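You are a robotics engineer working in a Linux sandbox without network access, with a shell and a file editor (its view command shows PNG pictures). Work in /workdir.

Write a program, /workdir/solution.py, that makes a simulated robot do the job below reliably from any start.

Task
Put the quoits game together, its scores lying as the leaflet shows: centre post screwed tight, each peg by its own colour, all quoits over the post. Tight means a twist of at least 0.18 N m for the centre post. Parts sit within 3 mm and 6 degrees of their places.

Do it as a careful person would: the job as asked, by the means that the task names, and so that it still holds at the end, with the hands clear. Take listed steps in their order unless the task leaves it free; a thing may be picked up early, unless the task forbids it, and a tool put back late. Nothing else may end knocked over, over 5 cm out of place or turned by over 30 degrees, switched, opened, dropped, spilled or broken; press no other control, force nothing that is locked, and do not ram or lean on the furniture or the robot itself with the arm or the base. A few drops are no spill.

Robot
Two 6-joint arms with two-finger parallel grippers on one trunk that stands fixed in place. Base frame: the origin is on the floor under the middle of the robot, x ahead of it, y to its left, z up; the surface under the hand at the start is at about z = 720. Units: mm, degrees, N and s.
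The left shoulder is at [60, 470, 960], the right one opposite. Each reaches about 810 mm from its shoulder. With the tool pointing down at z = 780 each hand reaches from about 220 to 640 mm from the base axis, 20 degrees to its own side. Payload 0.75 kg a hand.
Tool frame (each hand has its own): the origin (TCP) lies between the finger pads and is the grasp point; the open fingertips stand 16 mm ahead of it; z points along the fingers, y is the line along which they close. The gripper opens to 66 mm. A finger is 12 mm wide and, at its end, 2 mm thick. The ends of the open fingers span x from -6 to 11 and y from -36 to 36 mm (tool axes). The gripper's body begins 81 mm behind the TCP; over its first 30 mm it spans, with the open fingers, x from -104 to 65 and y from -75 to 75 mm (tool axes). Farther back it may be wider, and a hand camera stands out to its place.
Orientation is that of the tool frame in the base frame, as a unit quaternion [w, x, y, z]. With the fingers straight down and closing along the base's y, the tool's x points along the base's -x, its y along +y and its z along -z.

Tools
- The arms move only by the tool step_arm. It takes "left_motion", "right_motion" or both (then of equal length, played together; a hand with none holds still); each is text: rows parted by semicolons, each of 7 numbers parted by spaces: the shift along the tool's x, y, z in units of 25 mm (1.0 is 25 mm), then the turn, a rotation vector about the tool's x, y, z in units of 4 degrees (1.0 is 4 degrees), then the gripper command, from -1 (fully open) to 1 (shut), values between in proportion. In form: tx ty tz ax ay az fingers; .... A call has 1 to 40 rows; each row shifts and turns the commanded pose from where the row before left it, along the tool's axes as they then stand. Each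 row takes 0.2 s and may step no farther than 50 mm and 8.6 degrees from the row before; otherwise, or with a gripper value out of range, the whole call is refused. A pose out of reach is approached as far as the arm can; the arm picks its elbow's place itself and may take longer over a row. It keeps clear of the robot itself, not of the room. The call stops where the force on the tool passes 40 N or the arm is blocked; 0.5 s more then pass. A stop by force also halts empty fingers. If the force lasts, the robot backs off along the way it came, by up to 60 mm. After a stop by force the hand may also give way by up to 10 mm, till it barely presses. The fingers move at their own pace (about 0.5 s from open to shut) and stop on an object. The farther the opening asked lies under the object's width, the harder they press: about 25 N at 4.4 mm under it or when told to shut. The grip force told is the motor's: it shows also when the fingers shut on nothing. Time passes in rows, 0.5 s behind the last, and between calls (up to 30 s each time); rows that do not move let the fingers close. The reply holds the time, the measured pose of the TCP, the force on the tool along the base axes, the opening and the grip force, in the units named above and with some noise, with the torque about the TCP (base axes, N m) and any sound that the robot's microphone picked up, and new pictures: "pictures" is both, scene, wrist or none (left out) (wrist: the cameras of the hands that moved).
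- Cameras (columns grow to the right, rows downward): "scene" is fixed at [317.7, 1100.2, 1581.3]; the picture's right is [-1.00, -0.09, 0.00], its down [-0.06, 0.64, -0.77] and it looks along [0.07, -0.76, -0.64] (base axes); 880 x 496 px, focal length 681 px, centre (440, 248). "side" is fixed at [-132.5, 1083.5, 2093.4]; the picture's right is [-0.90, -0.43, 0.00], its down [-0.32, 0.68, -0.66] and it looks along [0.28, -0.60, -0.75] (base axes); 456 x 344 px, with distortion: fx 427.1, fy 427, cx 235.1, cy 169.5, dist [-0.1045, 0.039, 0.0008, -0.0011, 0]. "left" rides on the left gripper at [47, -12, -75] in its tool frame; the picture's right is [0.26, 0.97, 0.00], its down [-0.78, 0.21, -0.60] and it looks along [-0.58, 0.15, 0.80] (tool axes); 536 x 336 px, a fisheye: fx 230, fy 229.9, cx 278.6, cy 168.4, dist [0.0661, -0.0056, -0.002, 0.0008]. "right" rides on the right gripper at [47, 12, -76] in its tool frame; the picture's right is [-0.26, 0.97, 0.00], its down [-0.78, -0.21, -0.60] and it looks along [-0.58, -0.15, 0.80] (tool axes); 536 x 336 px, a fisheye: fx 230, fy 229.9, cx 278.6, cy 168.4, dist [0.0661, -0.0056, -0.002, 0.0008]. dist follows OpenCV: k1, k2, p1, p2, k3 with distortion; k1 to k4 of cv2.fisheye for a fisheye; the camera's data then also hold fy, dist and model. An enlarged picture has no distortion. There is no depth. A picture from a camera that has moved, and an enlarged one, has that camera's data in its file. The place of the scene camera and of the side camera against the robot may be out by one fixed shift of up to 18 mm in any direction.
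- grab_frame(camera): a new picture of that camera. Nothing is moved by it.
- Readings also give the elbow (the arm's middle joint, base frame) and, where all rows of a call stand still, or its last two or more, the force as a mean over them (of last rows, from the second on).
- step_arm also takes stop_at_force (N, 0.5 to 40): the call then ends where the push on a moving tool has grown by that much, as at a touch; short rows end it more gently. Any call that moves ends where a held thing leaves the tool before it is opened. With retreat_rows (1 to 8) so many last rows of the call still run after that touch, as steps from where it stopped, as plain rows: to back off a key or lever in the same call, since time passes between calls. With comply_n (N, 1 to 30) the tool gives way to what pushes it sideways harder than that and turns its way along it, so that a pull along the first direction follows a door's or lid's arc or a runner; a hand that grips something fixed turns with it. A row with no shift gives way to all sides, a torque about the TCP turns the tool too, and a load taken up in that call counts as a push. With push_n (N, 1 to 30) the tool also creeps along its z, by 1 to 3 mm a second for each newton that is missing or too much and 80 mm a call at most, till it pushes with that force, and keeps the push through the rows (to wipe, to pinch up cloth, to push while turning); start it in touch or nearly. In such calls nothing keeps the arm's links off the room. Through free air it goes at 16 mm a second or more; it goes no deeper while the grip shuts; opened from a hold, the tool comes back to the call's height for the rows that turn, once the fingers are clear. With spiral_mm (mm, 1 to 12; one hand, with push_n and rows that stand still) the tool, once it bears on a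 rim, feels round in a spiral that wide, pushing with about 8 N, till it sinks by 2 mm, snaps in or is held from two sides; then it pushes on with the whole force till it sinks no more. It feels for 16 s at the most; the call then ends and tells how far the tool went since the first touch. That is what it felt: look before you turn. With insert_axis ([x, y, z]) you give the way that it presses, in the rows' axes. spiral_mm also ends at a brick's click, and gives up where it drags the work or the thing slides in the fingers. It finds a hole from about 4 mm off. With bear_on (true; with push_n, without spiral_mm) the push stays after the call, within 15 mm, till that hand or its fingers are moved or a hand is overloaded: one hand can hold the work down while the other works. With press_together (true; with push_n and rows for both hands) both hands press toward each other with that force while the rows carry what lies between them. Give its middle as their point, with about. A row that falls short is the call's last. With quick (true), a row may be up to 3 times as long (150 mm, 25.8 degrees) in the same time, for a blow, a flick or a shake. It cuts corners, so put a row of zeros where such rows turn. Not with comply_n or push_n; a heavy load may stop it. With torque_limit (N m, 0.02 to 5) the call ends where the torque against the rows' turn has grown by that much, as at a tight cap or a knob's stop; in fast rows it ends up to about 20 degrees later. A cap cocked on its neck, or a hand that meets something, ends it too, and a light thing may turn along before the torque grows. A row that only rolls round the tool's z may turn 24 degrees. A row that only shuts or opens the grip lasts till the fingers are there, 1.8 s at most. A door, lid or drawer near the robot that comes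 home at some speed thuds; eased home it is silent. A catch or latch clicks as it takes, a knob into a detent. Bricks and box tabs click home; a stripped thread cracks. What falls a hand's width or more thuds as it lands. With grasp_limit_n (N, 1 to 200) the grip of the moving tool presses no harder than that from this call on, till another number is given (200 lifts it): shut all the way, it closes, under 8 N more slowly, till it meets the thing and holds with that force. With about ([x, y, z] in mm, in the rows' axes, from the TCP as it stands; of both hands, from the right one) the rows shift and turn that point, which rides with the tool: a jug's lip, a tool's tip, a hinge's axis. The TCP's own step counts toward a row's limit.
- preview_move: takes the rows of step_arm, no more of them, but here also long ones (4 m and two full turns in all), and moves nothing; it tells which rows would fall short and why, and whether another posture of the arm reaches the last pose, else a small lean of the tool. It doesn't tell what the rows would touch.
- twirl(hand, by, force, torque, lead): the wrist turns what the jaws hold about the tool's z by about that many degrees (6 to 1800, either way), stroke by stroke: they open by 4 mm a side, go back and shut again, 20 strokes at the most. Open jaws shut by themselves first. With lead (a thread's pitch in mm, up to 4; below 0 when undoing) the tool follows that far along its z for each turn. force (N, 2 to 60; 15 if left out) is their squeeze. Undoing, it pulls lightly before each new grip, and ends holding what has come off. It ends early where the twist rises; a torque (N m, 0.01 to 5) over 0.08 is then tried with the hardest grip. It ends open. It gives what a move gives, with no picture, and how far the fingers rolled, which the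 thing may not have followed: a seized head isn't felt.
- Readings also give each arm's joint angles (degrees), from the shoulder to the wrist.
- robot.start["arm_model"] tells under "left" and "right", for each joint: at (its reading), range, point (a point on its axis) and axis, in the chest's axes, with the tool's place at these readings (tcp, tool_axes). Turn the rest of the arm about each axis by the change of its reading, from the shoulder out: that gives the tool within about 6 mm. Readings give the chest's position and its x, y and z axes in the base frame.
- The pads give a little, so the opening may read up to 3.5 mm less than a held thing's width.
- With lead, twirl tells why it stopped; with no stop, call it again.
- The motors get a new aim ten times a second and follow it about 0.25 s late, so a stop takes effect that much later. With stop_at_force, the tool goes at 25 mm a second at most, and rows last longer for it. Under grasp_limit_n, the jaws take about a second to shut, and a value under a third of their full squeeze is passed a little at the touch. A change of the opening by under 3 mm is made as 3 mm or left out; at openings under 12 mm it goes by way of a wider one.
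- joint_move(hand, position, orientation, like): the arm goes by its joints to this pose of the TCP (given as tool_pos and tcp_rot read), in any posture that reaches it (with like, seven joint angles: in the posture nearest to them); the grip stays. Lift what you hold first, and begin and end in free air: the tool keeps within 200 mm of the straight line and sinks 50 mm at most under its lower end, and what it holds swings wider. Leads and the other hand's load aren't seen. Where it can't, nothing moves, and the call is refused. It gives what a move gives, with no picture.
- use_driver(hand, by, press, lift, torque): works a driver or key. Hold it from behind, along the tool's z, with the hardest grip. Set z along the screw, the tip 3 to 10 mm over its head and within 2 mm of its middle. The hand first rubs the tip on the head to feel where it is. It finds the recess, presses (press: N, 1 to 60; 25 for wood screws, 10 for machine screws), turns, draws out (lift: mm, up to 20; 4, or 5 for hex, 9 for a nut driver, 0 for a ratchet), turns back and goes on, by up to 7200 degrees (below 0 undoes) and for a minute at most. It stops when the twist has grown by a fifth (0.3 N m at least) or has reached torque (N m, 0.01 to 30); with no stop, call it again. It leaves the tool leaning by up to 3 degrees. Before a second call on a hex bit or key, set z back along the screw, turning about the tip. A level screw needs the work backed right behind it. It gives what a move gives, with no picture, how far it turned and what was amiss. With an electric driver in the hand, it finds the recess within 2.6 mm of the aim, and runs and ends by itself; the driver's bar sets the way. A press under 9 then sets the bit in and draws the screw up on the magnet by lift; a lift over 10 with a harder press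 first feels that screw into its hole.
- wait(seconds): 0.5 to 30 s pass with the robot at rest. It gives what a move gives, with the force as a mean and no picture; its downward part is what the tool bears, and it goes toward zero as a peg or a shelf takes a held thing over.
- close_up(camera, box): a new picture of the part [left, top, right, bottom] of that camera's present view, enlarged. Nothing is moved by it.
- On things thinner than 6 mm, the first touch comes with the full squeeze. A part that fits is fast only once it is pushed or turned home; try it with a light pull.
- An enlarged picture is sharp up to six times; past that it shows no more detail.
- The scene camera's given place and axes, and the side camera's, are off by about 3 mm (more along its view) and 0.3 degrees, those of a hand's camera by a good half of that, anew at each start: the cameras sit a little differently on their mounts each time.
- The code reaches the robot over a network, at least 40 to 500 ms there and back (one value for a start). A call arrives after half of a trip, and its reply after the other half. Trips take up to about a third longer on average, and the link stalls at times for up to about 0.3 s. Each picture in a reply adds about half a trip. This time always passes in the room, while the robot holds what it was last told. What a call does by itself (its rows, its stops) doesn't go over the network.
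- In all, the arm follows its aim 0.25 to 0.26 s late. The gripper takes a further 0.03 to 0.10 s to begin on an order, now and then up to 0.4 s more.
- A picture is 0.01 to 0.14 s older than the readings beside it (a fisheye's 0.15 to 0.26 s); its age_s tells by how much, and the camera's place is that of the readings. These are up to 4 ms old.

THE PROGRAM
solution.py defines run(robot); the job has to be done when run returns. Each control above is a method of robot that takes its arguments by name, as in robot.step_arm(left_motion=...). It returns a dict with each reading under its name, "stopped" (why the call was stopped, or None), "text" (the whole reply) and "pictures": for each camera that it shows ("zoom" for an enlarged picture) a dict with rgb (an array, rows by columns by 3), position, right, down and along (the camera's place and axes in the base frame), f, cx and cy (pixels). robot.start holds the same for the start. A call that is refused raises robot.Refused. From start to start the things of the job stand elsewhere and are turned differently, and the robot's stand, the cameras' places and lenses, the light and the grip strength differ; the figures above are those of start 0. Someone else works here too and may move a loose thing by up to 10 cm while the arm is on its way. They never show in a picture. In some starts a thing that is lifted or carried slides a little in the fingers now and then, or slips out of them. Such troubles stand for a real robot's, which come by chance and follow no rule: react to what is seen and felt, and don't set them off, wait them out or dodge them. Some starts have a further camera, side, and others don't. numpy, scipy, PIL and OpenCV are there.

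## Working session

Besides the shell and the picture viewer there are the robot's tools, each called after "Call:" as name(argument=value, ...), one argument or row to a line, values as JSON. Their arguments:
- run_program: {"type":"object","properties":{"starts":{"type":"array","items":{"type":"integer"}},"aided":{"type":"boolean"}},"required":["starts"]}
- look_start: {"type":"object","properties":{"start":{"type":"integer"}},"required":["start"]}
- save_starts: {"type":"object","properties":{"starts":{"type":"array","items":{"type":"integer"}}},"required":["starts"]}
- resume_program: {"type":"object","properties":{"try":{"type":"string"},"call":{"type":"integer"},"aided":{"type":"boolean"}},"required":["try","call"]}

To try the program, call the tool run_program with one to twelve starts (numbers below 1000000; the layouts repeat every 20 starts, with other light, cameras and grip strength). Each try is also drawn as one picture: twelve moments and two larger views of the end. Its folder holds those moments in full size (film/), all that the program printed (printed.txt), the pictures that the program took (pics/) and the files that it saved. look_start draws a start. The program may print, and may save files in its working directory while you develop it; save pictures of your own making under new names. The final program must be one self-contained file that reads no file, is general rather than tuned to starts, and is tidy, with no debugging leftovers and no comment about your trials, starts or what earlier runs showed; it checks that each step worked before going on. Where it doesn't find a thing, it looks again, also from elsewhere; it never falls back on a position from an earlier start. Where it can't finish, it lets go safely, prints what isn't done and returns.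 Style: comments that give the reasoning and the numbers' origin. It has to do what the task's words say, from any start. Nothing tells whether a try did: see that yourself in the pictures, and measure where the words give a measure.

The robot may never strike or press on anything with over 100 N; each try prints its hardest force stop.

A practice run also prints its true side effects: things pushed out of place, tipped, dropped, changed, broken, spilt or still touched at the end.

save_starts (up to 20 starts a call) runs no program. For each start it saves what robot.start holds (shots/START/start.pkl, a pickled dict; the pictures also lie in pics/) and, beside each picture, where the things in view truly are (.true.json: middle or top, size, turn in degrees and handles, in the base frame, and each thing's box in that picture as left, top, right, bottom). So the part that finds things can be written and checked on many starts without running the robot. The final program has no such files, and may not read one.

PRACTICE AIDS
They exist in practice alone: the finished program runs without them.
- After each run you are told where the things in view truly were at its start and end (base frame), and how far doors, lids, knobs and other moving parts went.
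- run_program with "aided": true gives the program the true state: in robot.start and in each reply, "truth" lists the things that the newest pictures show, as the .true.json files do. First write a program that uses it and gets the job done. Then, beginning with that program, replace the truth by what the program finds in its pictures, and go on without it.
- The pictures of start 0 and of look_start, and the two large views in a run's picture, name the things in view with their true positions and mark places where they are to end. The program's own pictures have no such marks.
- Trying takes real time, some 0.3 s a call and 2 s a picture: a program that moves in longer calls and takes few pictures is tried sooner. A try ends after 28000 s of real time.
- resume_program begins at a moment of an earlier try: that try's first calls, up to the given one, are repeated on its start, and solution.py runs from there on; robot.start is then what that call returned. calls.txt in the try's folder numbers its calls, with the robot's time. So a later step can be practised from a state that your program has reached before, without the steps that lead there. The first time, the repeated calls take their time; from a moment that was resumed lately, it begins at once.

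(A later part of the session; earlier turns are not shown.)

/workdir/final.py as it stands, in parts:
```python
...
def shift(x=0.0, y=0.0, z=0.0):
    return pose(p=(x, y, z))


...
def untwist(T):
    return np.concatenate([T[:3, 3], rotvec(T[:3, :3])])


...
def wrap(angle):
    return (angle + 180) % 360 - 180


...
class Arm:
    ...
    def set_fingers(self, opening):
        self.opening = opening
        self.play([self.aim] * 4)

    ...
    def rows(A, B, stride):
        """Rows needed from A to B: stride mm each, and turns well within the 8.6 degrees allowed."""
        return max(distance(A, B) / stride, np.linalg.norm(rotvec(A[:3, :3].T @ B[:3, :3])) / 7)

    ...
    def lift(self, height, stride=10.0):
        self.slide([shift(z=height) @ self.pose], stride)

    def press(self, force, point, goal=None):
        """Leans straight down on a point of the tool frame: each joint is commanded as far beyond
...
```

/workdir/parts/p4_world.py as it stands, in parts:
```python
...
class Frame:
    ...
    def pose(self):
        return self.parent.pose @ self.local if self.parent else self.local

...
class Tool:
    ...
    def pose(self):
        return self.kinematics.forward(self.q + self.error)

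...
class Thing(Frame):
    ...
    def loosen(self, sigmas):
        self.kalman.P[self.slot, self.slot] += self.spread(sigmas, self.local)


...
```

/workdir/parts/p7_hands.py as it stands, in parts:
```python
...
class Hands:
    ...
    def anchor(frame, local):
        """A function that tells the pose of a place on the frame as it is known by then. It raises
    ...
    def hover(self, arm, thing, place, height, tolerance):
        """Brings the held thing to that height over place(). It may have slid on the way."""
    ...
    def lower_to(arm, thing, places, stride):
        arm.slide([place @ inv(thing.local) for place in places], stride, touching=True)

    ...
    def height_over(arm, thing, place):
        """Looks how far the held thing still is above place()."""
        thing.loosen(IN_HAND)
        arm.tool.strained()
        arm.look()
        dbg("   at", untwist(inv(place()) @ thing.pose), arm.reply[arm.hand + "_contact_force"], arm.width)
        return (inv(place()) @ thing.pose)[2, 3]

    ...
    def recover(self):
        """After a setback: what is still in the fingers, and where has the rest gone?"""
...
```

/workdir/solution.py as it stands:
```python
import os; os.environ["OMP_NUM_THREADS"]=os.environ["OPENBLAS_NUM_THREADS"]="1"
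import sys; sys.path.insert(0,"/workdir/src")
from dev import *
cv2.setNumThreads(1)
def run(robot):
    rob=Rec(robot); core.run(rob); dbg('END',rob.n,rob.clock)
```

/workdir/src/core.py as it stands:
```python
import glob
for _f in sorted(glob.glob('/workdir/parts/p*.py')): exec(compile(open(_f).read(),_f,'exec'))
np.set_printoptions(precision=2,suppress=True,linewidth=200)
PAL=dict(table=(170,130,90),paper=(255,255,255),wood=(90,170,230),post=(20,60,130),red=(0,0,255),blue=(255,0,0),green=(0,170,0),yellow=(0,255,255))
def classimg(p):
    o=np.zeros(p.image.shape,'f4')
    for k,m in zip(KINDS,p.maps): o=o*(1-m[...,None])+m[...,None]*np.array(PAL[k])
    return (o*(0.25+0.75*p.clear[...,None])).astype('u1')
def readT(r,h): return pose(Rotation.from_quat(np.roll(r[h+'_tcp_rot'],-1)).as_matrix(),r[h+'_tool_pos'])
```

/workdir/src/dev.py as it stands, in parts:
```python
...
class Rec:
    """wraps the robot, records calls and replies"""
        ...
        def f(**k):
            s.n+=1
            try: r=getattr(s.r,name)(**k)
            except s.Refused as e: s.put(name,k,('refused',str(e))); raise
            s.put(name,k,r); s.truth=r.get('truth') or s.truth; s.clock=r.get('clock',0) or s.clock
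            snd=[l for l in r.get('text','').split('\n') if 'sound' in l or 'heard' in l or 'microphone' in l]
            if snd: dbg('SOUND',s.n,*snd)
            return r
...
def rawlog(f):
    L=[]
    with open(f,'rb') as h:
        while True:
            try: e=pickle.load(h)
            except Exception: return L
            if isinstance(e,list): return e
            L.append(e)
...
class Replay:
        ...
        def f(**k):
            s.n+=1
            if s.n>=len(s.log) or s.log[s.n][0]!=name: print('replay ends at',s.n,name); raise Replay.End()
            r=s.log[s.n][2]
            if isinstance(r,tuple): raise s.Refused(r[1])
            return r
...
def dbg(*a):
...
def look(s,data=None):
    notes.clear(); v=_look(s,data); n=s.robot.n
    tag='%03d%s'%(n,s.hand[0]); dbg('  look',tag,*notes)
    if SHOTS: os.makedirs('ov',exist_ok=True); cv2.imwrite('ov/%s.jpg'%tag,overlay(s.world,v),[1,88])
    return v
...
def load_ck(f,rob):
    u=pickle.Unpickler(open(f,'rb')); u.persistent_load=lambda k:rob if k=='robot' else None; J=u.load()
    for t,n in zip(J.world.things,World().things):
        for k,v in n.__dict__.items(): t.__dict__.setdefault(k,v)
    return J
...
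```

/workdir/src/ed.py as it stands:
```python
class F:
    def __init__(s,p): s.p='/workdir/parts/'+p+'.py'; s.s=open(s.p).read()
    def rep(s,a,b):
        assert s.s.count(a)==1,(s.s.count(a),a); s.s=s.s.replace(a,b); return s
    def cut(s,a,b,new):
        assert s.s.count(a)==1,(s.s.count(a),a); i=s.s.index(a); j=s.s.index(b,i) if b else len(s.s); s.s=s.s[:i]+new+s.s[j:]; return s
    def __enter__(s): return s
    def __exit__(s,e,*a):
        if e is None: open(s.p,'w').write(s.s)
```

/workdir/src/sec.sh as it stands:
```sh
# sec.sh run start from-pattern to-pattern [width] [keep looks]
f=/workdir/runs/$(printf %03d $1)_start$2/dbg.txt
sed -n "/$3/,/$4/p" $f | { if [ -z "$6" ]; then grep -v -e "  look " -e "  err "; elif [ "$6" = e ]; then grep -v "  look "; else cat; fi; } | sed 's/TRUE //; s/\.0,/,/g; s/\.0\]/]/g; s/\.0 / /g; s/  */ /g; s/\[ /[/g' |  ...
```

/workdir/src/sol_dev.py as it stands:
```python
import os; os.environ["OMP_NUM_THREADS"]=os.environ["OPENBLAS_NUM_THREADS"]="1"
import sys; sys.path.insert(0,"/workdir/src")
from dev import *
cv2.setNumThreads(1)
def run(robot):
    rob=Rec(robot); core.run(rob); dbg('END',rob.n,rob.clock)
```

```bash
cd /workdir && cp src/sol_dev.py solution.py && cat > /tmp/e1.py <<'E'
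import sys; sys.path.insert(0,'/workdir/src')
from ed import F
with F('p7_hands') as f:
    f.rep('''        arm.grip = grip
        arm.set_fingers(self.SPREAD if thing in self.world.quoits else 0)
''','''        arm.grip, from_within = grip, thing in self.world.quoits
        # Flung open, the tapered fingers would wedge a quoit hard against the table. So they go
        # by the gripper's least step, 3 mm, till they lag by the 4.4 mm of their full force.
        while from_within and arm.opening < min(arm.width + 4.4, self.SPREAD):
            arm.set_fingers(arm.opening + 3)
        arm.set_fingers(self.SPREAD if from_within else 0)
''')
E
python3 /tmp/e1.py; cat > src/t_tw2.py <<'E'
import sys,glob; sys.path.insert(0,'/workdir/src')
from dev import *
out=[]
for d in sorted(sum([glob.glob('/workdir/runs/%03d_start*'%int(a)) for a in sys.argv[1:]],[])):
    L=rawlog(d+'/log.pkl'); rows=[]; drags=[]; back=[]; y0=None; prev=None
    for n,(name,k,r) in enumerate(L):
        if name!='step_arm' or isinstance(r,tuple): continue
        h='left' if 'left_motion' in k else 'right'; v=np.array([x.split() for x in k[h+'_motion'].split(';')],float)
        T={u['name'][:3]:u for u in r.get('truth') or ()}; y=T['cen']['yaw']-T['low']['yaw'] if 'cen' in T and 'low' in T else None
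        if abs(v[:,:5]).max()<1e-4 and abs(v[:,5]).max()>.01:
            t=r[h+'_ft_torque'][2]
            if v[0,6]<.9: back.append(t)
            elif 'torque_limit' in k:
                drags.append(t); y0=prev if y0 is None else y0
            elif y is not None: rows.append((t,y,r[h+'_grip_force']))
        prev=y
    if not rows or y0 is None: continue
    R=np.array(rows); dr=np.median(drags); i=np.argmax(R[:,0]-dr>.12); slip=R[i+2:,0]
    out.append((np.percentile(slip,85)+np.mean(back),'%s grip %.0f back %.3f drag %.3f slowdrag %.3f | over back: mean %.2f p85 %.2f max %.2f | turn %.0f first %.0f n %d'%(d[-2:],R[:,2].mean(),np.mean(back),np.mean(drags),R[:i-2,0].mean(),slip.mean()+np.mean(back),np.percentile(slip,85)+np.mean(back),slip.max()+np.mean(back),wrap(y0-R[-1,1]),wrap(y0-R[i,1]),len(slip))))
for _,s in sorted(out): print(s)
E
python3 src/t_tw2.py 32 37 40
```

```text
44 grip 21 back -0.057 drag 0.110 slowdrag 0.130 | over back: mean 0.17 p85 0.20 max 0.24 | turn -2 first -4 n 48
48 grip 23 back -0.064 drag 0.100 slowdrag 0.132 | over back: mean 0.16 p85 0.21 max 0.28 | turn -1 first -5 n 38
23 grip 28 back -0.068 drag 0.080 slowdrag 0.124 | over back: mean 0.18 p85 0.22 max 0.31 | turn -1 first -6 n 14
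56 grip 22 back -0.063 drag 0.057 slowdrag 0.110 | over back: mean 0.18 p85 0.23 max 0.31 | turn -1 first -4 n 14
47 grip 29 back -0.062 drag 0.062 slowdrag 0.099 | over back: mean 0.20 p85 0.25 max 0.33 | turn 0 first -1 n 10
57 grip 27 back -0.078 drag 0.103 slowdrag 0.138 | over back: mean 0.22 p85 0.25 max 0.31 | turn 6 first -4 n 10
65 grip 33 back -0.063 drag 0.093 slowdrag 0.109 | over back: mean 0.21 p85 0.26 max 0.31 | turn -1 first -5 n 11
27 grip 33 back -0.073 drag 0.060 slowdrag 0.106 | over back: mean 0.18 p85 0.26 max 0.31 | turn -2 first -5 n 7
59 grip 33 back -0.068 drag 0.098 slowdrag 0.154 | over back: mean 0.18 p85 0.27 max 0.29 | turn 0 first -3 n 17
51 grip 22 back -0.040 drag 0.133 slowdrag 0.180 | over back: mean 0.23 p85 0.27 max 0.30 | turn -1 first -4 n 14
35 grip 27 back -0.084 drag 0.120 slowdrag 0.151 | over back: mean 0.22 p85 0.27 max 0.33 | turn -1 first -4 n 11
21 grip 28 back -0.077 drag 0.088 slowdrag 0.138 | over back: mean 0.22 p85 0.27 max 0.28 | turn -2 first -6 n 9
34 grip 33 back -0.102 drag 0.108 slowdrag 0.142 | over back: mean 0.24 p85 0.28 max 0.30 | turn -2 first -5 n 6
55 grip 21 back -0.060 drag 0.135 slowdrag 0.158 | over back: mean 0.21 p85 0.28 max 0.30 | turn -3 first -4 n 17
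30 grip 24 back -0.087 drag 0.085 slowdrag 0.111 | over back: mean 0.23 p85 0.29 max 0.29 | turn -2 first -4 n 6
40 grip 23 back -0.073 drag 0.122 slowdrag 0.154 | over back: mean 0.21 p85 0.29 max 0.34 | turn -2 first -4 n 11
43 grip 31 back -0.082 drag 0.093 slowdrag 0.113 | over back: mean 0.20 p85 0.29 max 0.37 | turn 7 first -3 n 8
52 grip 33 back -0.065 drag 0.095 slowdrag 0.120 | over back: mean 0.24 p85 0.30 max 0.32 | turn -1 first -5 n 10
29 grip 33 back -0.060 drag 0.092 slowdrag 0.145 | over back: mean 0.23 p85 0.30 max 0.33 | turn -1 first -4 n 10
38 grip 29 back -0.068 drag 0.130 slowdrag 0.152 | over back: mean 0.22 p85 0.30 max 0.33 | turn -3 first -6 n 10
42 grip 25 back -0.053 drag 0.085 slowdrag 0.127 | over back: mean 0.22 p85 0.30 max 0.32 | turn 5 first 0 n 8
49 grip 33 back -0.087 drag 0.098 slowdrag 0.146 | over back: mean 0.25 p85 0.32 max 0.36 | turn 0 first -2 n 7
24 grip 33 back -0.067 drag 0.117 slowdrag 0.122 | over back: mean 0.26 p85 0.33 max 0.35 | turn -1 first -4 n 7
41 grip 30 back -0.082 drag 0.082 slowdrag 0.127 | over back: mean 0.26 p85 0.33 max 0.36 | turn 0 first -4 n 6
79 grip 33 back -0.072 drag 0.083 slowdrag 0.100 | over back: mean 0.29 p85 0.34 max 0.37 | turn 0 first -4 n 6
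54 grip 33 back -0.070 drag 0.132 slowdrag 0.153 | over back: mean 0.28 p85 0.34 max 0.38 | turn 0 first -4 n 10
39 grip 31 back -0.083 drag 0.095 slowdrag 0.135 | over back: mean 0.28 p85 0.34 max 0.37 | turn 1 first -4 n 6
46 grip 33 back -0.095 drag 0.142 slowdrag 0.174 | over back: mean 0.28 p85 0.34 max 0.37 | turn 8 first -2 n 8
53 grip 33 back -0.082 drag 0.092 slowdrag 0.119 | over back: mean 0.28 p85 0.35 max 0.38 | turn 0 first -5 n 7
45 grip 33 back -0.067 drag 0.100 slowdrag 0.157 | over back: mean 0.32 p85 0.36 max 0.37 | turn 0 first -4 n 6
31 grip 33 back -0.038 drag 0.153 slowdrag 0.180 | over back: mean 0.34 p85 0.38 max 0.47 | turn 0 first -4 n 7
32 grip 31 back -0.043 drag 0.095 slowdrag 0.124 | over back: mean 0.32 p85 0.40 max 0.43 | turn -1 first -5 n 6
50 grip 33 back -0.063 drag 0.090 slowdrag 0.152 | over back: mean 0.33 p85 0.40 max 0.43 | turn 0 first -3 n 6
58 grip 32 back -0.088 drag 0.128 slowdrag 0.165 | over back: mean 0.26 p85 0.41 max 0.43 | turn -1 first -5 n 8
68 grip 33 back -0.047 drag 0.073 slowdrag 0.117 | over back: mean 0.36 p85 0.44 max 0.45 | turn 2 first -4 n 6
```

```bash
cd /workdir && cat > /tmp/e1.py <<'E'
import sys; sys.path.insert(0,'/workdir/src')
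from ed import F
with F('p8_job') as f:
    f.rep('''    TIGHT = 0.18   # N m, from the task
''','''    TIGHT = 0.18   # N m, from the task
    AMPLE = 0.26   # N m: that, and three times the reading's noise
''')
    f.rep("which is the wrist's own friction","which is mostly the wrist's own friction")
    f.rep('''"""Tight in two goes, or at least''','''"""Amply tight in two goes, or at least''')
    f.rep("sum(twist > self.TIGHT for twist in self.twists)","sum(torque > self.AMPLE for torque in self.twists)")
    f.rep('''> 1.5 * self.TIGHT else 8):
            if len(firm) in (4, 6):  # a weak grip needs all its friction for the twist
                arm.press(14 - len(firm), (0, 0, 0))''','''> self.AMPLE else 12):
            if len(firm) in (4, 8):  # a weak grip needs nearly all its friction for the twist
                arm.press(9, (0, 0, 0))''')
E
python3 /tmp/e1.py; grep STEP runs/040_start44/dbg.txt | head -4; sh src/sec.sh 40 50 "STEP upper" "STEP red" 125 | grep -v -e wind | head -70; echo == 68; sh src/sec.sh 40 68 "TAKE upper" "STEP centre" 125
```

```text
STEP upper bar call 20 clock 42.6
STEP upper bar call 25 clock 59.1
STEP centre post call 83 clock 190.8
STEP red peg call 332 clock 691.1
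STEP upper bar call 18 clock 36.7
site True [350. 100. 718.51] 135.0
TAKE centre post left 0 [-5.24 -0. 54. -0.01 90. 0.01] [37.32 44. 87.39 0. 48.82 0.63]
closed 23.4 32.8 None
in hand [0.05 0.15 0.33 0. 0.38 -0.14] 23.4
SET DOWN centre post [394.25 344.6 13. ]
TAKE lower bar left 1.44 [-38.5 -0. 21. -180. 0. -0. ] [57.33 48.97 76.13 0.02 54.95 -34.51]
closed 43.7 32.5 None
in hand [-0.38 0.02 0.06 0.2 -0.03 0.07] 43.7
SET DOWN lower bar [350. 100. -0.25]
site False [349.77 100.75 717.84] 135.34
TAKE upper bar right 4.64 [64.11 -0. 21.02 0. -168. -0. ] [37.74 68.2 37.66 8.06 64.68 139.44]
SETBACK the upper bar is not where it was
STEP upper bar call 68 clock 142.9
site False [348.72 99.8 718.18] 135.31
TAKE upper bar left 24.22 [-40.9 -2.87 24. -156.82 -5.12 -27.65] [30.49 65.38 46.75 17.86 43.1 99.1 ]
closed 47.3 31.3 None
SETBACK the fingers missed the upper bar
STEP upper bar call 80 clock 176.0
site False [348.2 100.23 718.15] 135.32
TAKE upper bar left 24.22 [-40.9 -2.87 24. -156.82 -5.12 -27.65] [30.38 65.53 46.52 18.18 43.22 98.67]
closed 46.3 31.2 None
in hand [-0. -0. -0. 0. 0. 0.] 44.8
SET DOWN upper bar [420. 420. 0.3]
SETBACK the upper bar has shifted in the fingers
STEP upper bar call 96 clock 209.4
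site False [348.23 100.35 718.19] 135.3
JOIN
 at [0.64 -0.46 16.34 -0.26 0.35 0.12] [-3.5, 3.2, 0.5] 44.6
 at [0.33 0.39 -0.45 0.29 0.08 0.17] [-6.7, 5.3, 7.2] 44.5
seated upper bar [0.41 0.22 0.09 0.16 -0.13 0.16] 0
STEP centre post call 112 clock 244.8
ENDS 97 1 98 0.78
TAKE centre post left 0 [-5.24 -0. 54. -0.01 90. 0.01] [25.82 33.93 108.99 -0.05 37.13 -34.21]
closed 24.1 32.9 None
in hand [0.29 0.04 -0.17 -0. 0.48 -0.1 ] 24.1
SET DOWN centre post [364.25 285.4 13.13]
ENDS 100 1 97 0.72
TAKE centre post left 0.11 [-6.51 0. 77.23 163.13 -0.01 76.07] [0.93 42.13 105.2 39.64 61.85 -147.76]
closed 24.5 32.3 None
in hand [0.29 -0.05 -0.55 -0.25 0.35 -0.3 ] 24.5
SET DOWN centre post [390. 360. 0.]
TAKE centre post left 0 [0. -0. 80. 46.59 -173.87 -0. ] [18.43 18.67 120.26 -0.1 41.18 18.51]
closed 24.5 33.2 None
in hand [-0.72 -0.01 0.41 -0.37 0.32 -0. ] 24.5
MOUNT
 at [-0.18 0.56 2.94 -0.38 0.77 0.06] [0.1, -0.2, 1.8] 24.5
stroke 158.11 None 0.1 [-1.1, -1.3, 9.9] 24.5
closed 24.5 32.8 None
stroke 457.67 None 0.06 [1.1, -2.2, 10] 24.5
closed 24.5 33.1 None
stroke 756.8 None 0.1 [2.2, -3.9, 10.3] 24.5
closed 24.5 33.2 None
stroke 1056.19 None 0.1 [-1.2, -0.1, 11.1] 24.3
closed 24.5 32.4 None
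stroke 1355.8 None 0.09 [2.5, -2.9, 11.8] 24.5
closed 24.5 32.1 None
stroke 1399.29 None 0.09 [-1.2, 0.8, 10.3] 24.5
TWIST 0.3
SETBACK the lower bar is not where it was
STEP centre post call 235 clock 538.0
SEEK lower bar 0
closed 24.5 32.5 None
TWIST 0.4
seated centre post [-0.31 0.21 -2.2 0.8 0.08 150.06] 0
STEP red peg call 255 clock 581.5
== 68
TAKE upper bar right 2.08 [-40.11 0. 21.02 179.01 0. 18.82] [52.69 62.01 50.37 -11.82 62.4 -113.56]
closed 43.5 33.2 None
in hand [0.23 -0.09 -0.7 -0.5 0.35 0.14] 43.5
SET DOWN upper bar [480. -330. 0.]
TAKE lower bar left 1.44 [38.5 0. 21. -0. -180. 0. ] [32.56 41.62 91.66 -0.15 46.82 -55.47]
closed 43.7 33.2 None
in hand [-0.73 -0.04 0.61 0.26 -0.12 0.1 ] 43.7
SET DOWN lower bar [350. 80. -0.45]
site False [349.81 81.36 718.2 ] -45.25
TAKE upper bar right 2.79 [-48.11 -0. 21.02 -179.01 0. -18.82] [10.8 48.88 77.41 8.8 63.19 36.27]
closed 43.7 33.3 None
in hand [0.66 0.06 -0.16 -0.02 -0.11 -0.45] 43.7
JOIN
 at [0.15 -1.2 17.18 0.1 -0.03 -0.52] [0.5, -0.4, 0.7] 43.7
 at [0.6 0.06 10.28 0.51 -1.39 -0.18] [-7.1, -14.6, 13.5] 43.7
JOIN
 at [-0.11 -0.34 16.46 0.09 0.09 -0.23] [-2.4, -7.9, 0.4] 43.7
 at [0.62 0.23 10.21 0.24 -1.25 0.05] [-4.2, -9.2, 9.6] 43.7
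JOIN
 at [2.21 -0.08 25.2 0.41 -0.95 -0.29] [-3.9, -6.9, 6.5] 43.7
SETBACK the bars don't go together
STEP upper bar call 123 clock 297.9
site False [352.99 95.81 719.11] -46.09
SET DOWN upper bar [450. -90. 0.]
TAKE centre post left 0 [-5.24 0. 49. 127.27 -0.03 127.27] [43.02 31.23 115.01 -0.2 33.88 -42.22]
closed 23.8 33.6 None
in hand [0.04 -0.11 -0.56 0. 0.03 0.08] 23.8
SET DOWN centre post [464.6 244.25 13. ]
TAKE upper bar right 2.79 [-48.11 -0. 21.02 -179.01 0. -18.82] [35.58 63.58 46.99 11.34 74.76 62.11]
closed 43.7 33.5 None
in hand [0. -0.04 -0.05 -0.34 -0.41 0.03] 43.7
JOIN
 at [3.2 1.2 25.22 0.2 -0.66 -0.13] [-3.6, -9.3, 5] 43.7
JOIN
 at [-1.63 -0.08 17.29 0.26 0.33 0.17] [-2.8, -5.6, 0.1] 43.7
 at [0.16 0.24 9.72 0.24 -0.84 -0.02] [-7, -14.7, 12.7] 43.7
JOIN
 at [0.04 -0.48 17.96 0.21 0.07 -0.1 ] [-1, -3.1, -0.3] 43.7
 at [0.47 0.05 10.02 0.21 -0.78 -0.02] [-7.7, -14.6, 13.6] 43.7
SETBACK the bars don't go together
STEP upper bar call 220 clock 539.9
site False [356.74 95.09 721.11] -46.58
JOIN
 at [0.97 -0.27 24.76 0.11 -0.41 -0.1 ] [-3.6, -7.7, 6.6] 43.7
JOIN
 at [-0.75 0.53 17.07 0.27 0.16 0.31] [-1.7, -4.1, 0.8] 43.7
 at [-0.11 0.54 9.68 0.16 -1.52 0.18] [-6, -10.6, 11.3] 43.7
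JOIN
 at [-1.02 -0.54 14.83 0.11 0.66 0.14] [-3.8, -9.2, 1.4] 43.7
 at [-0.28 0.1 -0.8 0.16 -0.39 -0.05] [-1.6, -3.8, 2.9] 43.7
seated upper bar [0.09 0.19 -0.83 0.03 -0.4 -0.03] 0
STEP centre post call 266 clock 650.0
```

```bash
cd /workdir && cat > solution.py <<'E'
import os; os.environ["OMP_NUM_THREADS"]=os.environ["OPENBLAS_NUM_THREADS"]="1"
import sys,re; sys.path.insert(0,"/workdir/src")
from dev import *
cv2.setNumThreads(1)
def run(robot):
    rob=Rec(robot); J=load_ck('/workdir/runs/040_start68/ck_220.pkl',rob); arm=J.arms[1]; W=J.world; upper,lower=W.upper,W.lower; seat=J.seats[upper]
    rng=np.random.default_rng(1)
    def h():
        lower.loosen(NUDGED); J.height_over(arm,upper,place); u=untwist(inv(place())@upper.pose); o.append('(%.1f %.1f h%.1f p%.1f y%.1f)'%tuple(u[[0,1,2,4,5]])); return u[2]
    k=0
    for i in range(22):
        o=[]
        try:
            place=J.anchor(lower,seat); aim=J.anchor(lower,seat@shift(*0.8*rz(rng.uniform(0,360))[:,0])); p0=lower.pose[:3,3]
            J.hover(arm,upper,aim,33,0.9)
            J.lower_to(arm,upper,[shift(z=5)@aim()],2.6)
            z=h()
            if 8<z<20:
                k+=1; r=(2,3.5)[k%2]; o.append('W%g'%r)
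                J.lower_to(arm,upper,[place()@shift(*r*rz(a)[:2,0],5) for a in range(0,1080,135)]+[shift(z=3)@place()],1.5); z=h()
            if z<=8: J.lower_to(arm,upper,[shift(z=-3)@place()],2.6); z=h()
            arm.lift(38-z,3); lower.loosen(NUDGED); arm.look()
        except Setback as e:
            o.append(str(e)); J.recover()
        dbg('EXP',i,*o,'moved %.0f'%np.linalg.norm(lower.pose[:3,3]-p0))
    dbg('END',rob.n,rob.clock)
E
```

```text
(no output)
```

Call:
resume_program(
  try="040_start68",
  call=220,
  aided=true,
)

```text
start 68: the program ran to its end; ended at 726 s after 98 calls; force stops 0; side effects: qt upper is still touched; picture: runs/043_start68/film.png
truly, at the start (base frame, mm): lower cross bar middle [453.0, 261.0, 739.0], turned -88.0 degrees; upper cross bar middle [492.0, -28.0, 732.0], turned -9.0 degrees; red quoit peg middle [539.0, 345.0, 772.0], turned -96.0 degrees; blue quoit peg middle [549.0, 448.0, 772.0], turned -96.0 degrees; green quoit peg middle [534.0, 293.0, 772.0], turned -96.0 degrees; yellow quoit peg middle [544.0, 397.0, 772.0], turned -96.0 degrees; rope quoit middle [282.0, -295.0, 727.0], turned -99.0 degrees; rope quoit middle [378.0, -173.0, 727.0], turned -43.0 degrees; rope quoit middle [542.0, -243.0, 727.0], turned -48.0 degrees; centre post middle [338.0, 220.0, 733.0], turned -85.0 degrees
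truly, at the end (base frame, mm): lower cross bar middle [361.0, 92.0, 739.0], turned -47.0 degrees; upper cross bar middle [356.0, 82.0, 809.0], turned 43.0 degrees; red quoit peg middle [539.0, 345.0, 772.0], turned -96.0 degrees; blue quoit peg middle [549.0, 448.0, 772.0], turned -96.0 degrees; green quoit peg middle [534.0, 293.0, 772.0], turned -96.0 degrees; yellow quoit peg middle [544.0, 397.0, 772.0], turned -96.0 degrees; rope quoit middle [282.0, -295.0, 727.0], turned -99.0 degrees; rope quoit middle [378.0, -173.0, 727.0], turned -43.0 degrees; rope quoit middle [542.0, -243.0, 727.0], turned -48.0 degrees; centre post middle [425.0, 272.0, 733.0], turned 60.0 degrees
```

```bash
cd /workdir && d=$(ls -d runs/*_start68 | tail -1); echo $d; grep EXP $d/dbg.txt
```

```text
runs/043_start68
EXP 0 (0.1 -1.0 h9.7 p-0.3 y-0.5) W3.5 (-0.2 -0.2 h3.0 p-0.2 y-0.0) (-0.2 0.1 h-0.8 p-0.4 y-0.0) moved 3
EXP 1 (2.4 0.3 h25.2 p-11.1 y0.2) moved 1
EXP 2 (5.7 1.7 h25.8 p-6.8 y-0.0) moved 0
EXP 3 the target has got out of reach moved 0
EXP 4 the target has got out of reach moved 0
EXP 5 the target has got out of reach moved 0
EXP 6 the target has got out of reach moved 1
EXP 7 the target has got out of reach moved 0
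EXP 8 the target has got out of reach moved 0
EXP 9 the target has got out of reach moved 0
EXP 10 the target has got out of reach moved 0
EXP 11 the target has got out of reach moved 0
EXP 12 the target has got out of reach moved 0
EXP 13 the target has got out of reach moved 0
EXP 14 the target has got out of reach moved 0
EXP 15 the target has got out of reach moved 0
EXP 16 the target has got out of reach moved 0
EXP 17 the target has got out of reach moved 0
EXP 18 the target has got out of reach moved 0
EXP 19 the target has got out of reach moved 0
EXP 20 the target has got out of reach moved 0
EXP 21 the target has got out of reach moved 0
```

```bash
cd /workdir && ls && wc -l parts/*.py && cat src/sol_dev.py && grep -n "^def \|^class " parts/p8_job.py
```

```text
final.py
parts
parts_bak1
parts_bak2
parts_bak3
parts_bak4
pics
runs
shots
solution.py
src
start0
sv
v
   152 parts/p1_geometry.py
   233 parts/p2_shapes.py
   202 parts/p3_vision.py
   432 parts/p4_world.py
   287 parts/p5_arm.py
   226 parts/p6_plan.py
   329 parts/p7_hands.py
   315 parts/p8_job.py
  2176 total
import os; os.environ["OMP_NUM_THREADS"]=os.environ["OPENBLAS_NUM_THREADS"]="1"
import sys; sys.path.insert(0,"/workdir/src")
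from dev import *
cv2.setNumThreads(1)
def run(robot):
    rob=Rec(robot); core.run(rob); dbg('END',rob.n,rob.clock)
5:class Job(Hands):
308:def run(robot):
```

```bash
cd /workdir && cat parts/p8_job.py
```

```text
# ---------------------------------------------------------------------------------------------
# The job, in the leaflet's order: lower bar, upper bar, post, pegs, quoits.
# ---------------------------------------------------------------------------------------------

class Job(Hands):
    TIGHT = 0.18   # N m, from the task
    AMPLE = 0.26   # N m: that, and three times the reading's noise
    GAP, TILT = 2.0, 4.5  # mm and degrees: the task's 3 and 6, less what a picture may be off
    STROKE = 150   # degrees to either side; the wrist rolls 175
    RUN_IN = 1400  # degrees that the post turns freely: a little short of the thread's four turns

    def __init__(self, robot):
        super().__init__(robot)
        world = self.world
        # Seen from above, the leaflet has the scores running anticlockwise red, yellow, blue, green.
        arms = {"red": (-1, 0), "yellow": (0, -1), "blue": (1, 0), "green": (0, 1)}
        self.seats = {world.upper: pose(rz(90)), world.post: shift(z=BAR_HEIGHT)}
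        for peg, colour in zip(world.pegs, COLOURS):
            self.seats[peg] = shift(*np.multiply(arms[colour], HOLE_AT), BAR_HEIGHT - TENON_LENGTH)
        self.faulty = []   # parts that the last inspection showed to sit badly
        self.turned = 0.0  # degrees by which the post has been screwed down
        self.drags = []    # N m read while it ran freely, which is mostly the wrist's own friction
        self.twists = []   # N m beyond that, each time that it turned no farther

    def done(self, part):
        world = self.world
        if part.parent is not world.lower or part in world.quoits:
            return part.parent is world.lower
        return part not in self.faulty and (part is not world.post or self.screwed())

    def screwed(self):
        """Amply tight in two goes, or at least as tight as the fingers get it in five."""
        return sum(torque > self.AMPLE for torque in self.twists) >= 2 or len(self.twists) >= 5

    def prepare_site(self):
        """Lays the lower bar where the arms reach the whole cross, and clears the room for it."""
        world, planner = self.world, self.planner
        for _ in range(3):
            moving = planner.choose_site()
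            dbg("site", moving, planner.site[:3, 3], heading(planner.site[:, 0]))
            for thing in planner.in_the_way(planner.site, moving):
                self.put_aside(thing)
            if not moving:
                return
            self.carry(world.lower, [planner.site])

    def join_bars(self, upper):
        lower, seat = self.world.lower, self.seats[upper]
        self.prepare_site()
        arm, _ = self.bring(upper, lower, [seat], "fit")
        place = aim = self.anchor(lower, seat)
        for _ in range(3):
            dbg("JOIN")
            # The stud enters the bar's hole 26 mm above the seat, the notches meet at 24 mm.
            self.hover(arm, upper, aim, 33, 0.5)
            for height, target in ((18, aim), (-3, place)):
                self.lower_to(arm, upper, [shift(z=height) @ target()], 2.6)
                lower.loosen(NUDGED)
                if self.height_over(arm, upper, place) > max(height, 0) + 4:
                    break
            else:
                return self.let_go(arm, upper, lower, seat, SEATED)
            missed = (inv(place()) @ upper.pose)[:2, 3]
            aim = self.anchor(lower, seat @ shift(*np.clip(-0.4 * missed, -1, 1)))
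            arm.lift(25, 4)
        raise Setback("the bars don't go together")

    def stand_post(self):
        """The post lies on its side, and must be held from its top to be turned."""
        world, planner, post = self.world, self.planner, self.world.post
        spots, seats = [], turned(world.lower.pose @ self.seats[post])
        for variants in itertools.islice(planner.spots(post, np.eye(4), post.pose[:3, 3]), 80):
            if len(spots) < 96 and planner.direct(post, seats, "screw", T=variants[0])[0] < 3:
                spots += variants
        post.stances = [post.stances[0], np.eye(4)]
        self.carry(post, spots, "stand")

    def mount_post(self):
        """Sets the post onto the stud, whose top 9 mm go in before the thread takes."""
        lower, post = self.world.lower, self.world.post
        if not post.upright():
            self.stand_post()
            if not (self.seek(post) and post.upright()):
                raise Setback("the post fell over")
        arm, seat = self.bring(post, lower, turned(self.seats[post]), "screw")
        place = self.anchor(lower, seat)
        for _ in range(4):
            dbg("MOUNT")
            self.hover(arm, post, place, 22, 0.6)
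            self.lower_to(arm, post, [shift(z=4) @ place()], 2.6)
            lower.loosen(NUDGED)
            if self.height_over(arm, post, place) < 10:
                post.put(lower, inv(lower.pose) @ post.pose, SEATED)
                return arm
            arm.lift(20, 4)
        raise Setback("the post doesn't go onto its stud")

    def grip_post(self, arm, grip):
        """Takes the mounted post with the wrist wound back for a stroke. Shut off its axis, the
        fingers would drag the cross about."""
        lower, post = self.world.lower, self.world.post
        top = self.anchor(lower, shift(z=BAR_HEIGHT + grip.tool[2, 3]))
        start = arm.kinematics.side * -self.STROKE

        def goal():
            q = arm.joints(pose(looking_down(0), top()[:3, 3]))
            return arm.kinematics.forward(np.append(q[:5], start + arm.tool.error[5]))

        if distance(arm.pose, goal()) > 15:
            self.reach_for(arm, goal, grip.opening, 45)
        else:
            arm.roll(start, 20)
            lower.loosen(NUDGED)
            post.loosen((0.3, 0.3, 1, 0.5, 0.5, 0))
            arm.look()
            offset, turn = arm.error(goal(), (0, 0, 0))
            if np.linalg.norm(offset * (1, 1, 0.2)) > 2.3 or np.linalg.norm(turn[:2]) > 2:
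                arm.lift(45)
                self.reach_for(arm, goal, grip.opening, 45)
        self.close_on(arm, post, grip)

    def screw_post(self, post):
        """Four turns take it home. The hand leans on it meanwhile, so that the cross doesn't turn along."""
        lower = self.world.lower
        if post.parent is lower:
            move = self.planner.direct(post, [post.pose], "screw", [lower, self.world.upper])[1]
            if move is None:
                raise Setback("no arm gets to the post")
            arm, grip = move.arm, move.grip
        else:
            arm = self.mount_post()
            grip = arm.grip
        grip = grip._replace(opening=60)
        for _ in range(14):
            if not arm.grip:
                self.grip_post(arm, grip)
            arm.grip = grip
            arm.press(15, (0, 0, 0))
            self.stroke(arm)
            arm.press(0, (0, 0, 0))
            arm.release()
            if self.screwed():
                lower.loosen(NUDGED)
                post.loosen(SEATED)
                arm.lift(70)
                return arm.look()
        raise Setback("the post doesn't get tight")

    def stroke(self, arm):
        """One clockwise stroke of the wrist. A brisk one would overrun the stop and swing back, which
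        slackens the post again; so the last part goes step by step, on till the fingers slip."""
        side = arm.kinematics.side

        def roll(angle, pace, **options):
            before = arm.tool.q[5]
            stopped = arm.roll(side * min(side * arm.aim[5] + angle, self.STROKE), pace, **options)
            if stopped and "torque" not in stopped:
                raise Setback("the %s arm stopped: %s" % (arm.hand, stopped))
            self.turned = self.RUN_IN if stopped else self.turned + side * (arm.tool.q[5] - before)
            dbg("stroke" if pace > 2 else "  wind", self.turned, stopped and stopped[:60], arm.reply[arm.hand + "_ft_torque"][2], arm.reply[arm.hand + "_contact_force"], arm.width)
            return arm.reply[arm.hand + "_ft_torque"][2]

        if self.turned < self.RUN_IN - 10:
            self.drags.append(roll(self.RUN_IN - self.turned, 8, torque_limit=0.12))
            arm.press(15, (0, 0, 0))
        firm = []  # the twists read since the post met its seat; it turns 10 degrees more at most
        while side * arm.aim[5] < self.STROKE - 1 and len(firm) < (4 if max(firm, default=0) > self.AMPLE else 12):
            if len(firm) in (4, 8):  # a weak grip needs nearly all its friction for the twist
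                arm.press(9, (0, 0, 0))
            beyond = roll(4, 2) - np.median(self.drags)
            firm += [beyond] * bool(firm or beyond > 0.12)  # four times the reading's noise
        if len(firm) >= 4:
            self.twists.append(max(firm))
            dbg("TWIST", self.twists[-1])

    def plant_peg(self, peg):
        lower, seat = self.world.lower, self.seats[peg]
        off = inv(lower.pose @ seat) @ peg.pose
        in_hole = not peg.missing and peg.upright() and np.linalg.norm(off[:2, 3]) < 6 and off[2, 3] < TENON_LENGTH - 2
        if in_hole and peg.parent is not lower:  # left there by a setback; it must not be pulled out
            for arm in self.arms:
                if arm.held is peg:
                    self.leave_peg(arm, peg, lower, seat)
            peg.put(lower, seat, SEATED)
        if peg.parent is not lower:
            self.insert_peg(peg, lower, seat)
        self.faulty.append(peg)
        self.press_home(peg)

    def press_home(self, peg):
        """A peg takes up to 25 N to go home, more than the grip holds, so it is pressed from above.
        The joints' friction takes about 6 N off what is asked."""
        world, seat = self.world, self.seats[peg]
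        self.empty_hands()
        T = world.lower.pose @ seat
        move = self.planner.direct(peg, [T], "press", T=T)[1]
        if move is None:
            raise Setback("no arm gets onto the %s" % peg.name)
        arm, tip, goal = move.arm, (3, 0, FINGERTIP), self.anchor(world.lower, seat @ move.grip.tool)

        def on_top():
            return shift(*apply(peg.pose, PEG_LENGTH * UP) - apply(world.lower.pose @ seat, PEG_LENGTH * UP)) @ goal()

        dbg("TAMP", arm.hand, untwist(move.grip.tool))
        self.line_up(arm, on_top, move.grip.opening, TENON_LENGTH, 1.0)
        dbg("   top", untwist(inv(seat) @ peg.local), peg.misses)
        arm.slide([on_top()], 2.6, touching=True)
        arm.press(8, tip, shift(z=-3) @ on_top())
        arm.push_down((13, 19, 25, 30, 34, 34, 25), tip, goal())  # which also draws a cocked peg upright
        world.lower.loosen(NUDGED)
        peg.put(world.lower, seat, SEATED)
        arm.lift(50, 6)
        arm.look()

    def ring_post(self, quoit):
        """The fingers hold the quoit from within and straddle the post as they lower it. The palm
        would meet the post's top 10 mm short of the cross, so the first quoit falls that far."""
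        world, lower = self.world, self.world.lower
        level = BAR_HEIGHT + ROPE_RADIUS * (1 + 2 * sum(q.parent is lower for q in world.quoits))
        above = max(level + 3, 42)
        arm, seat = self.bring(quoit, lower, turned(shift(z=above)), "fit", [world.post, *world.quoits])
        place = self.anchor(lower, seat)
        dbg("RING")
        self.hover(arm, quoit, place, BAR_HEIGHT + POST_LENGTH + 20 - above, 1.2)
        self.lower_to(arm, quoit, [place()], 8)
        if self.height_over(arm, quoit, place) > 25:
            arm.lift(50)
            raise Setback("the %s caught on the post" % quoit.name)
        self.let_go(arm, quoit, lower, shift(z=level), (3, 3, 2, 3, 3, 0), 110)

    def inspect(self):
        """Looks at the cross aslant from several sides, as heights hardly show from above. A seat
        leaves its part only two ways to be out of place: too high, or askew."""
        world, lower = self.world, self.world.lower
        self.recover()
        self.empty_hands()
        parts, views = [part for part in self.seats if part.parent is lower], []
        lower.loosen(NUDGED)
        for part in parts:
            part.put(lower, self.seats[part], SEATED)
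        for turn in (-50, 50):
            views.append(self.look_at(apply(lower.pose, 40 * UP), 190, turn, 30))
        for turn, part in itertools.product((100, -100, 0), parts):
            if part.seen not in views:
                views.append(self.look_at(apply(part.pose, part.shape.middle), 150, turn, 15))
        self.faulty = []
        for part in parts:
            off = inv(self.seats[part]) @ part.local
            dbg("INSPECT", part.name, untwist(off), part.seen in views, part.misses)
            if part in world.pegs and part.seen not in views:
                world.lose(part)
            elif off[2, 3] > self.GAP or angle_between(off[:3, 2], UP) > self.TILT:
                self.faulty.append(part)
        dbg("TRUTH", self, "peg", "post")

    def attempt(self, step, part):
        told = set()
        for _ in range(8):
            if self.done(part):
                break
            try:
                dbg("STEP", part.name, self)
                self.recover()
                step(part)
                self.faulty = [other for other in self.faulty if other is not part]
                dbg("seated", part.name, untwist(inv(self.seats.get(part, np.eye(4))) @ part.local), part.misses)
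            except Setback as why:
                dbg("SETBACK", why)
                if str(why) not in told:
                    told.add(str(why))
                    print("%s: %s" % (part.name, why))
        return self.done(part)

    def plant_pegs(self):
        """Plants the pegs that aren't home, till an inspection finds them all so."""
        for _ in range(3):
            planted = [self.attempt(self.plant_peg, peg) for peg in self.world.pegs]
            with contextlib.suppress(Setback):
                self.inspect()
            if planted == [self.done(peg) for peg in self.world.pegs]:
                return

    def assemble(self):
        world = self.world
        if self.attempt(self.join_bars, world.upper) and self.attempt(self.screw_post, world.post):
            self.plant_pegs()
            for quoit in sorted(world.quoits, key=lambda quoit: min(arm.away(quoit) for arm in self.arms)):
                self.attempt(self.ring_post, quoit)
            self.plant_pegs()  # the hands have worked close by them since

    def finish(self):
        """Puts down what is still held, takes the hands clear and tells what isn't done."""
        with contextlib.suppress(Setback):
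            self.recover()
            self.empty_hands()
        for arm in self.arms:
            with contextlib.suppress(Setback):
                if arm.held:
                    self.lay_down(arm)
                self.park(arm)
        undone = ["the %s is not in place" % part.name for part in self.world.kit[1:] if not self.done(part)]
        if self.twists:
            print("The post took a twist of about %.2f N m." % max(self.twists))
            undone += ["the post may not be tight"] * bool(max(self.twists) < self.TIGHT)
        print("Not done: %s." % "; ".join(undone) if undone else "The game is put together.")


def run(robot):
    job = Job(robot)
    try:
        job.survey()
        job.assemble()
    except Setback as why:
        print("Giving up: %s." % why)
    job.finish()
```

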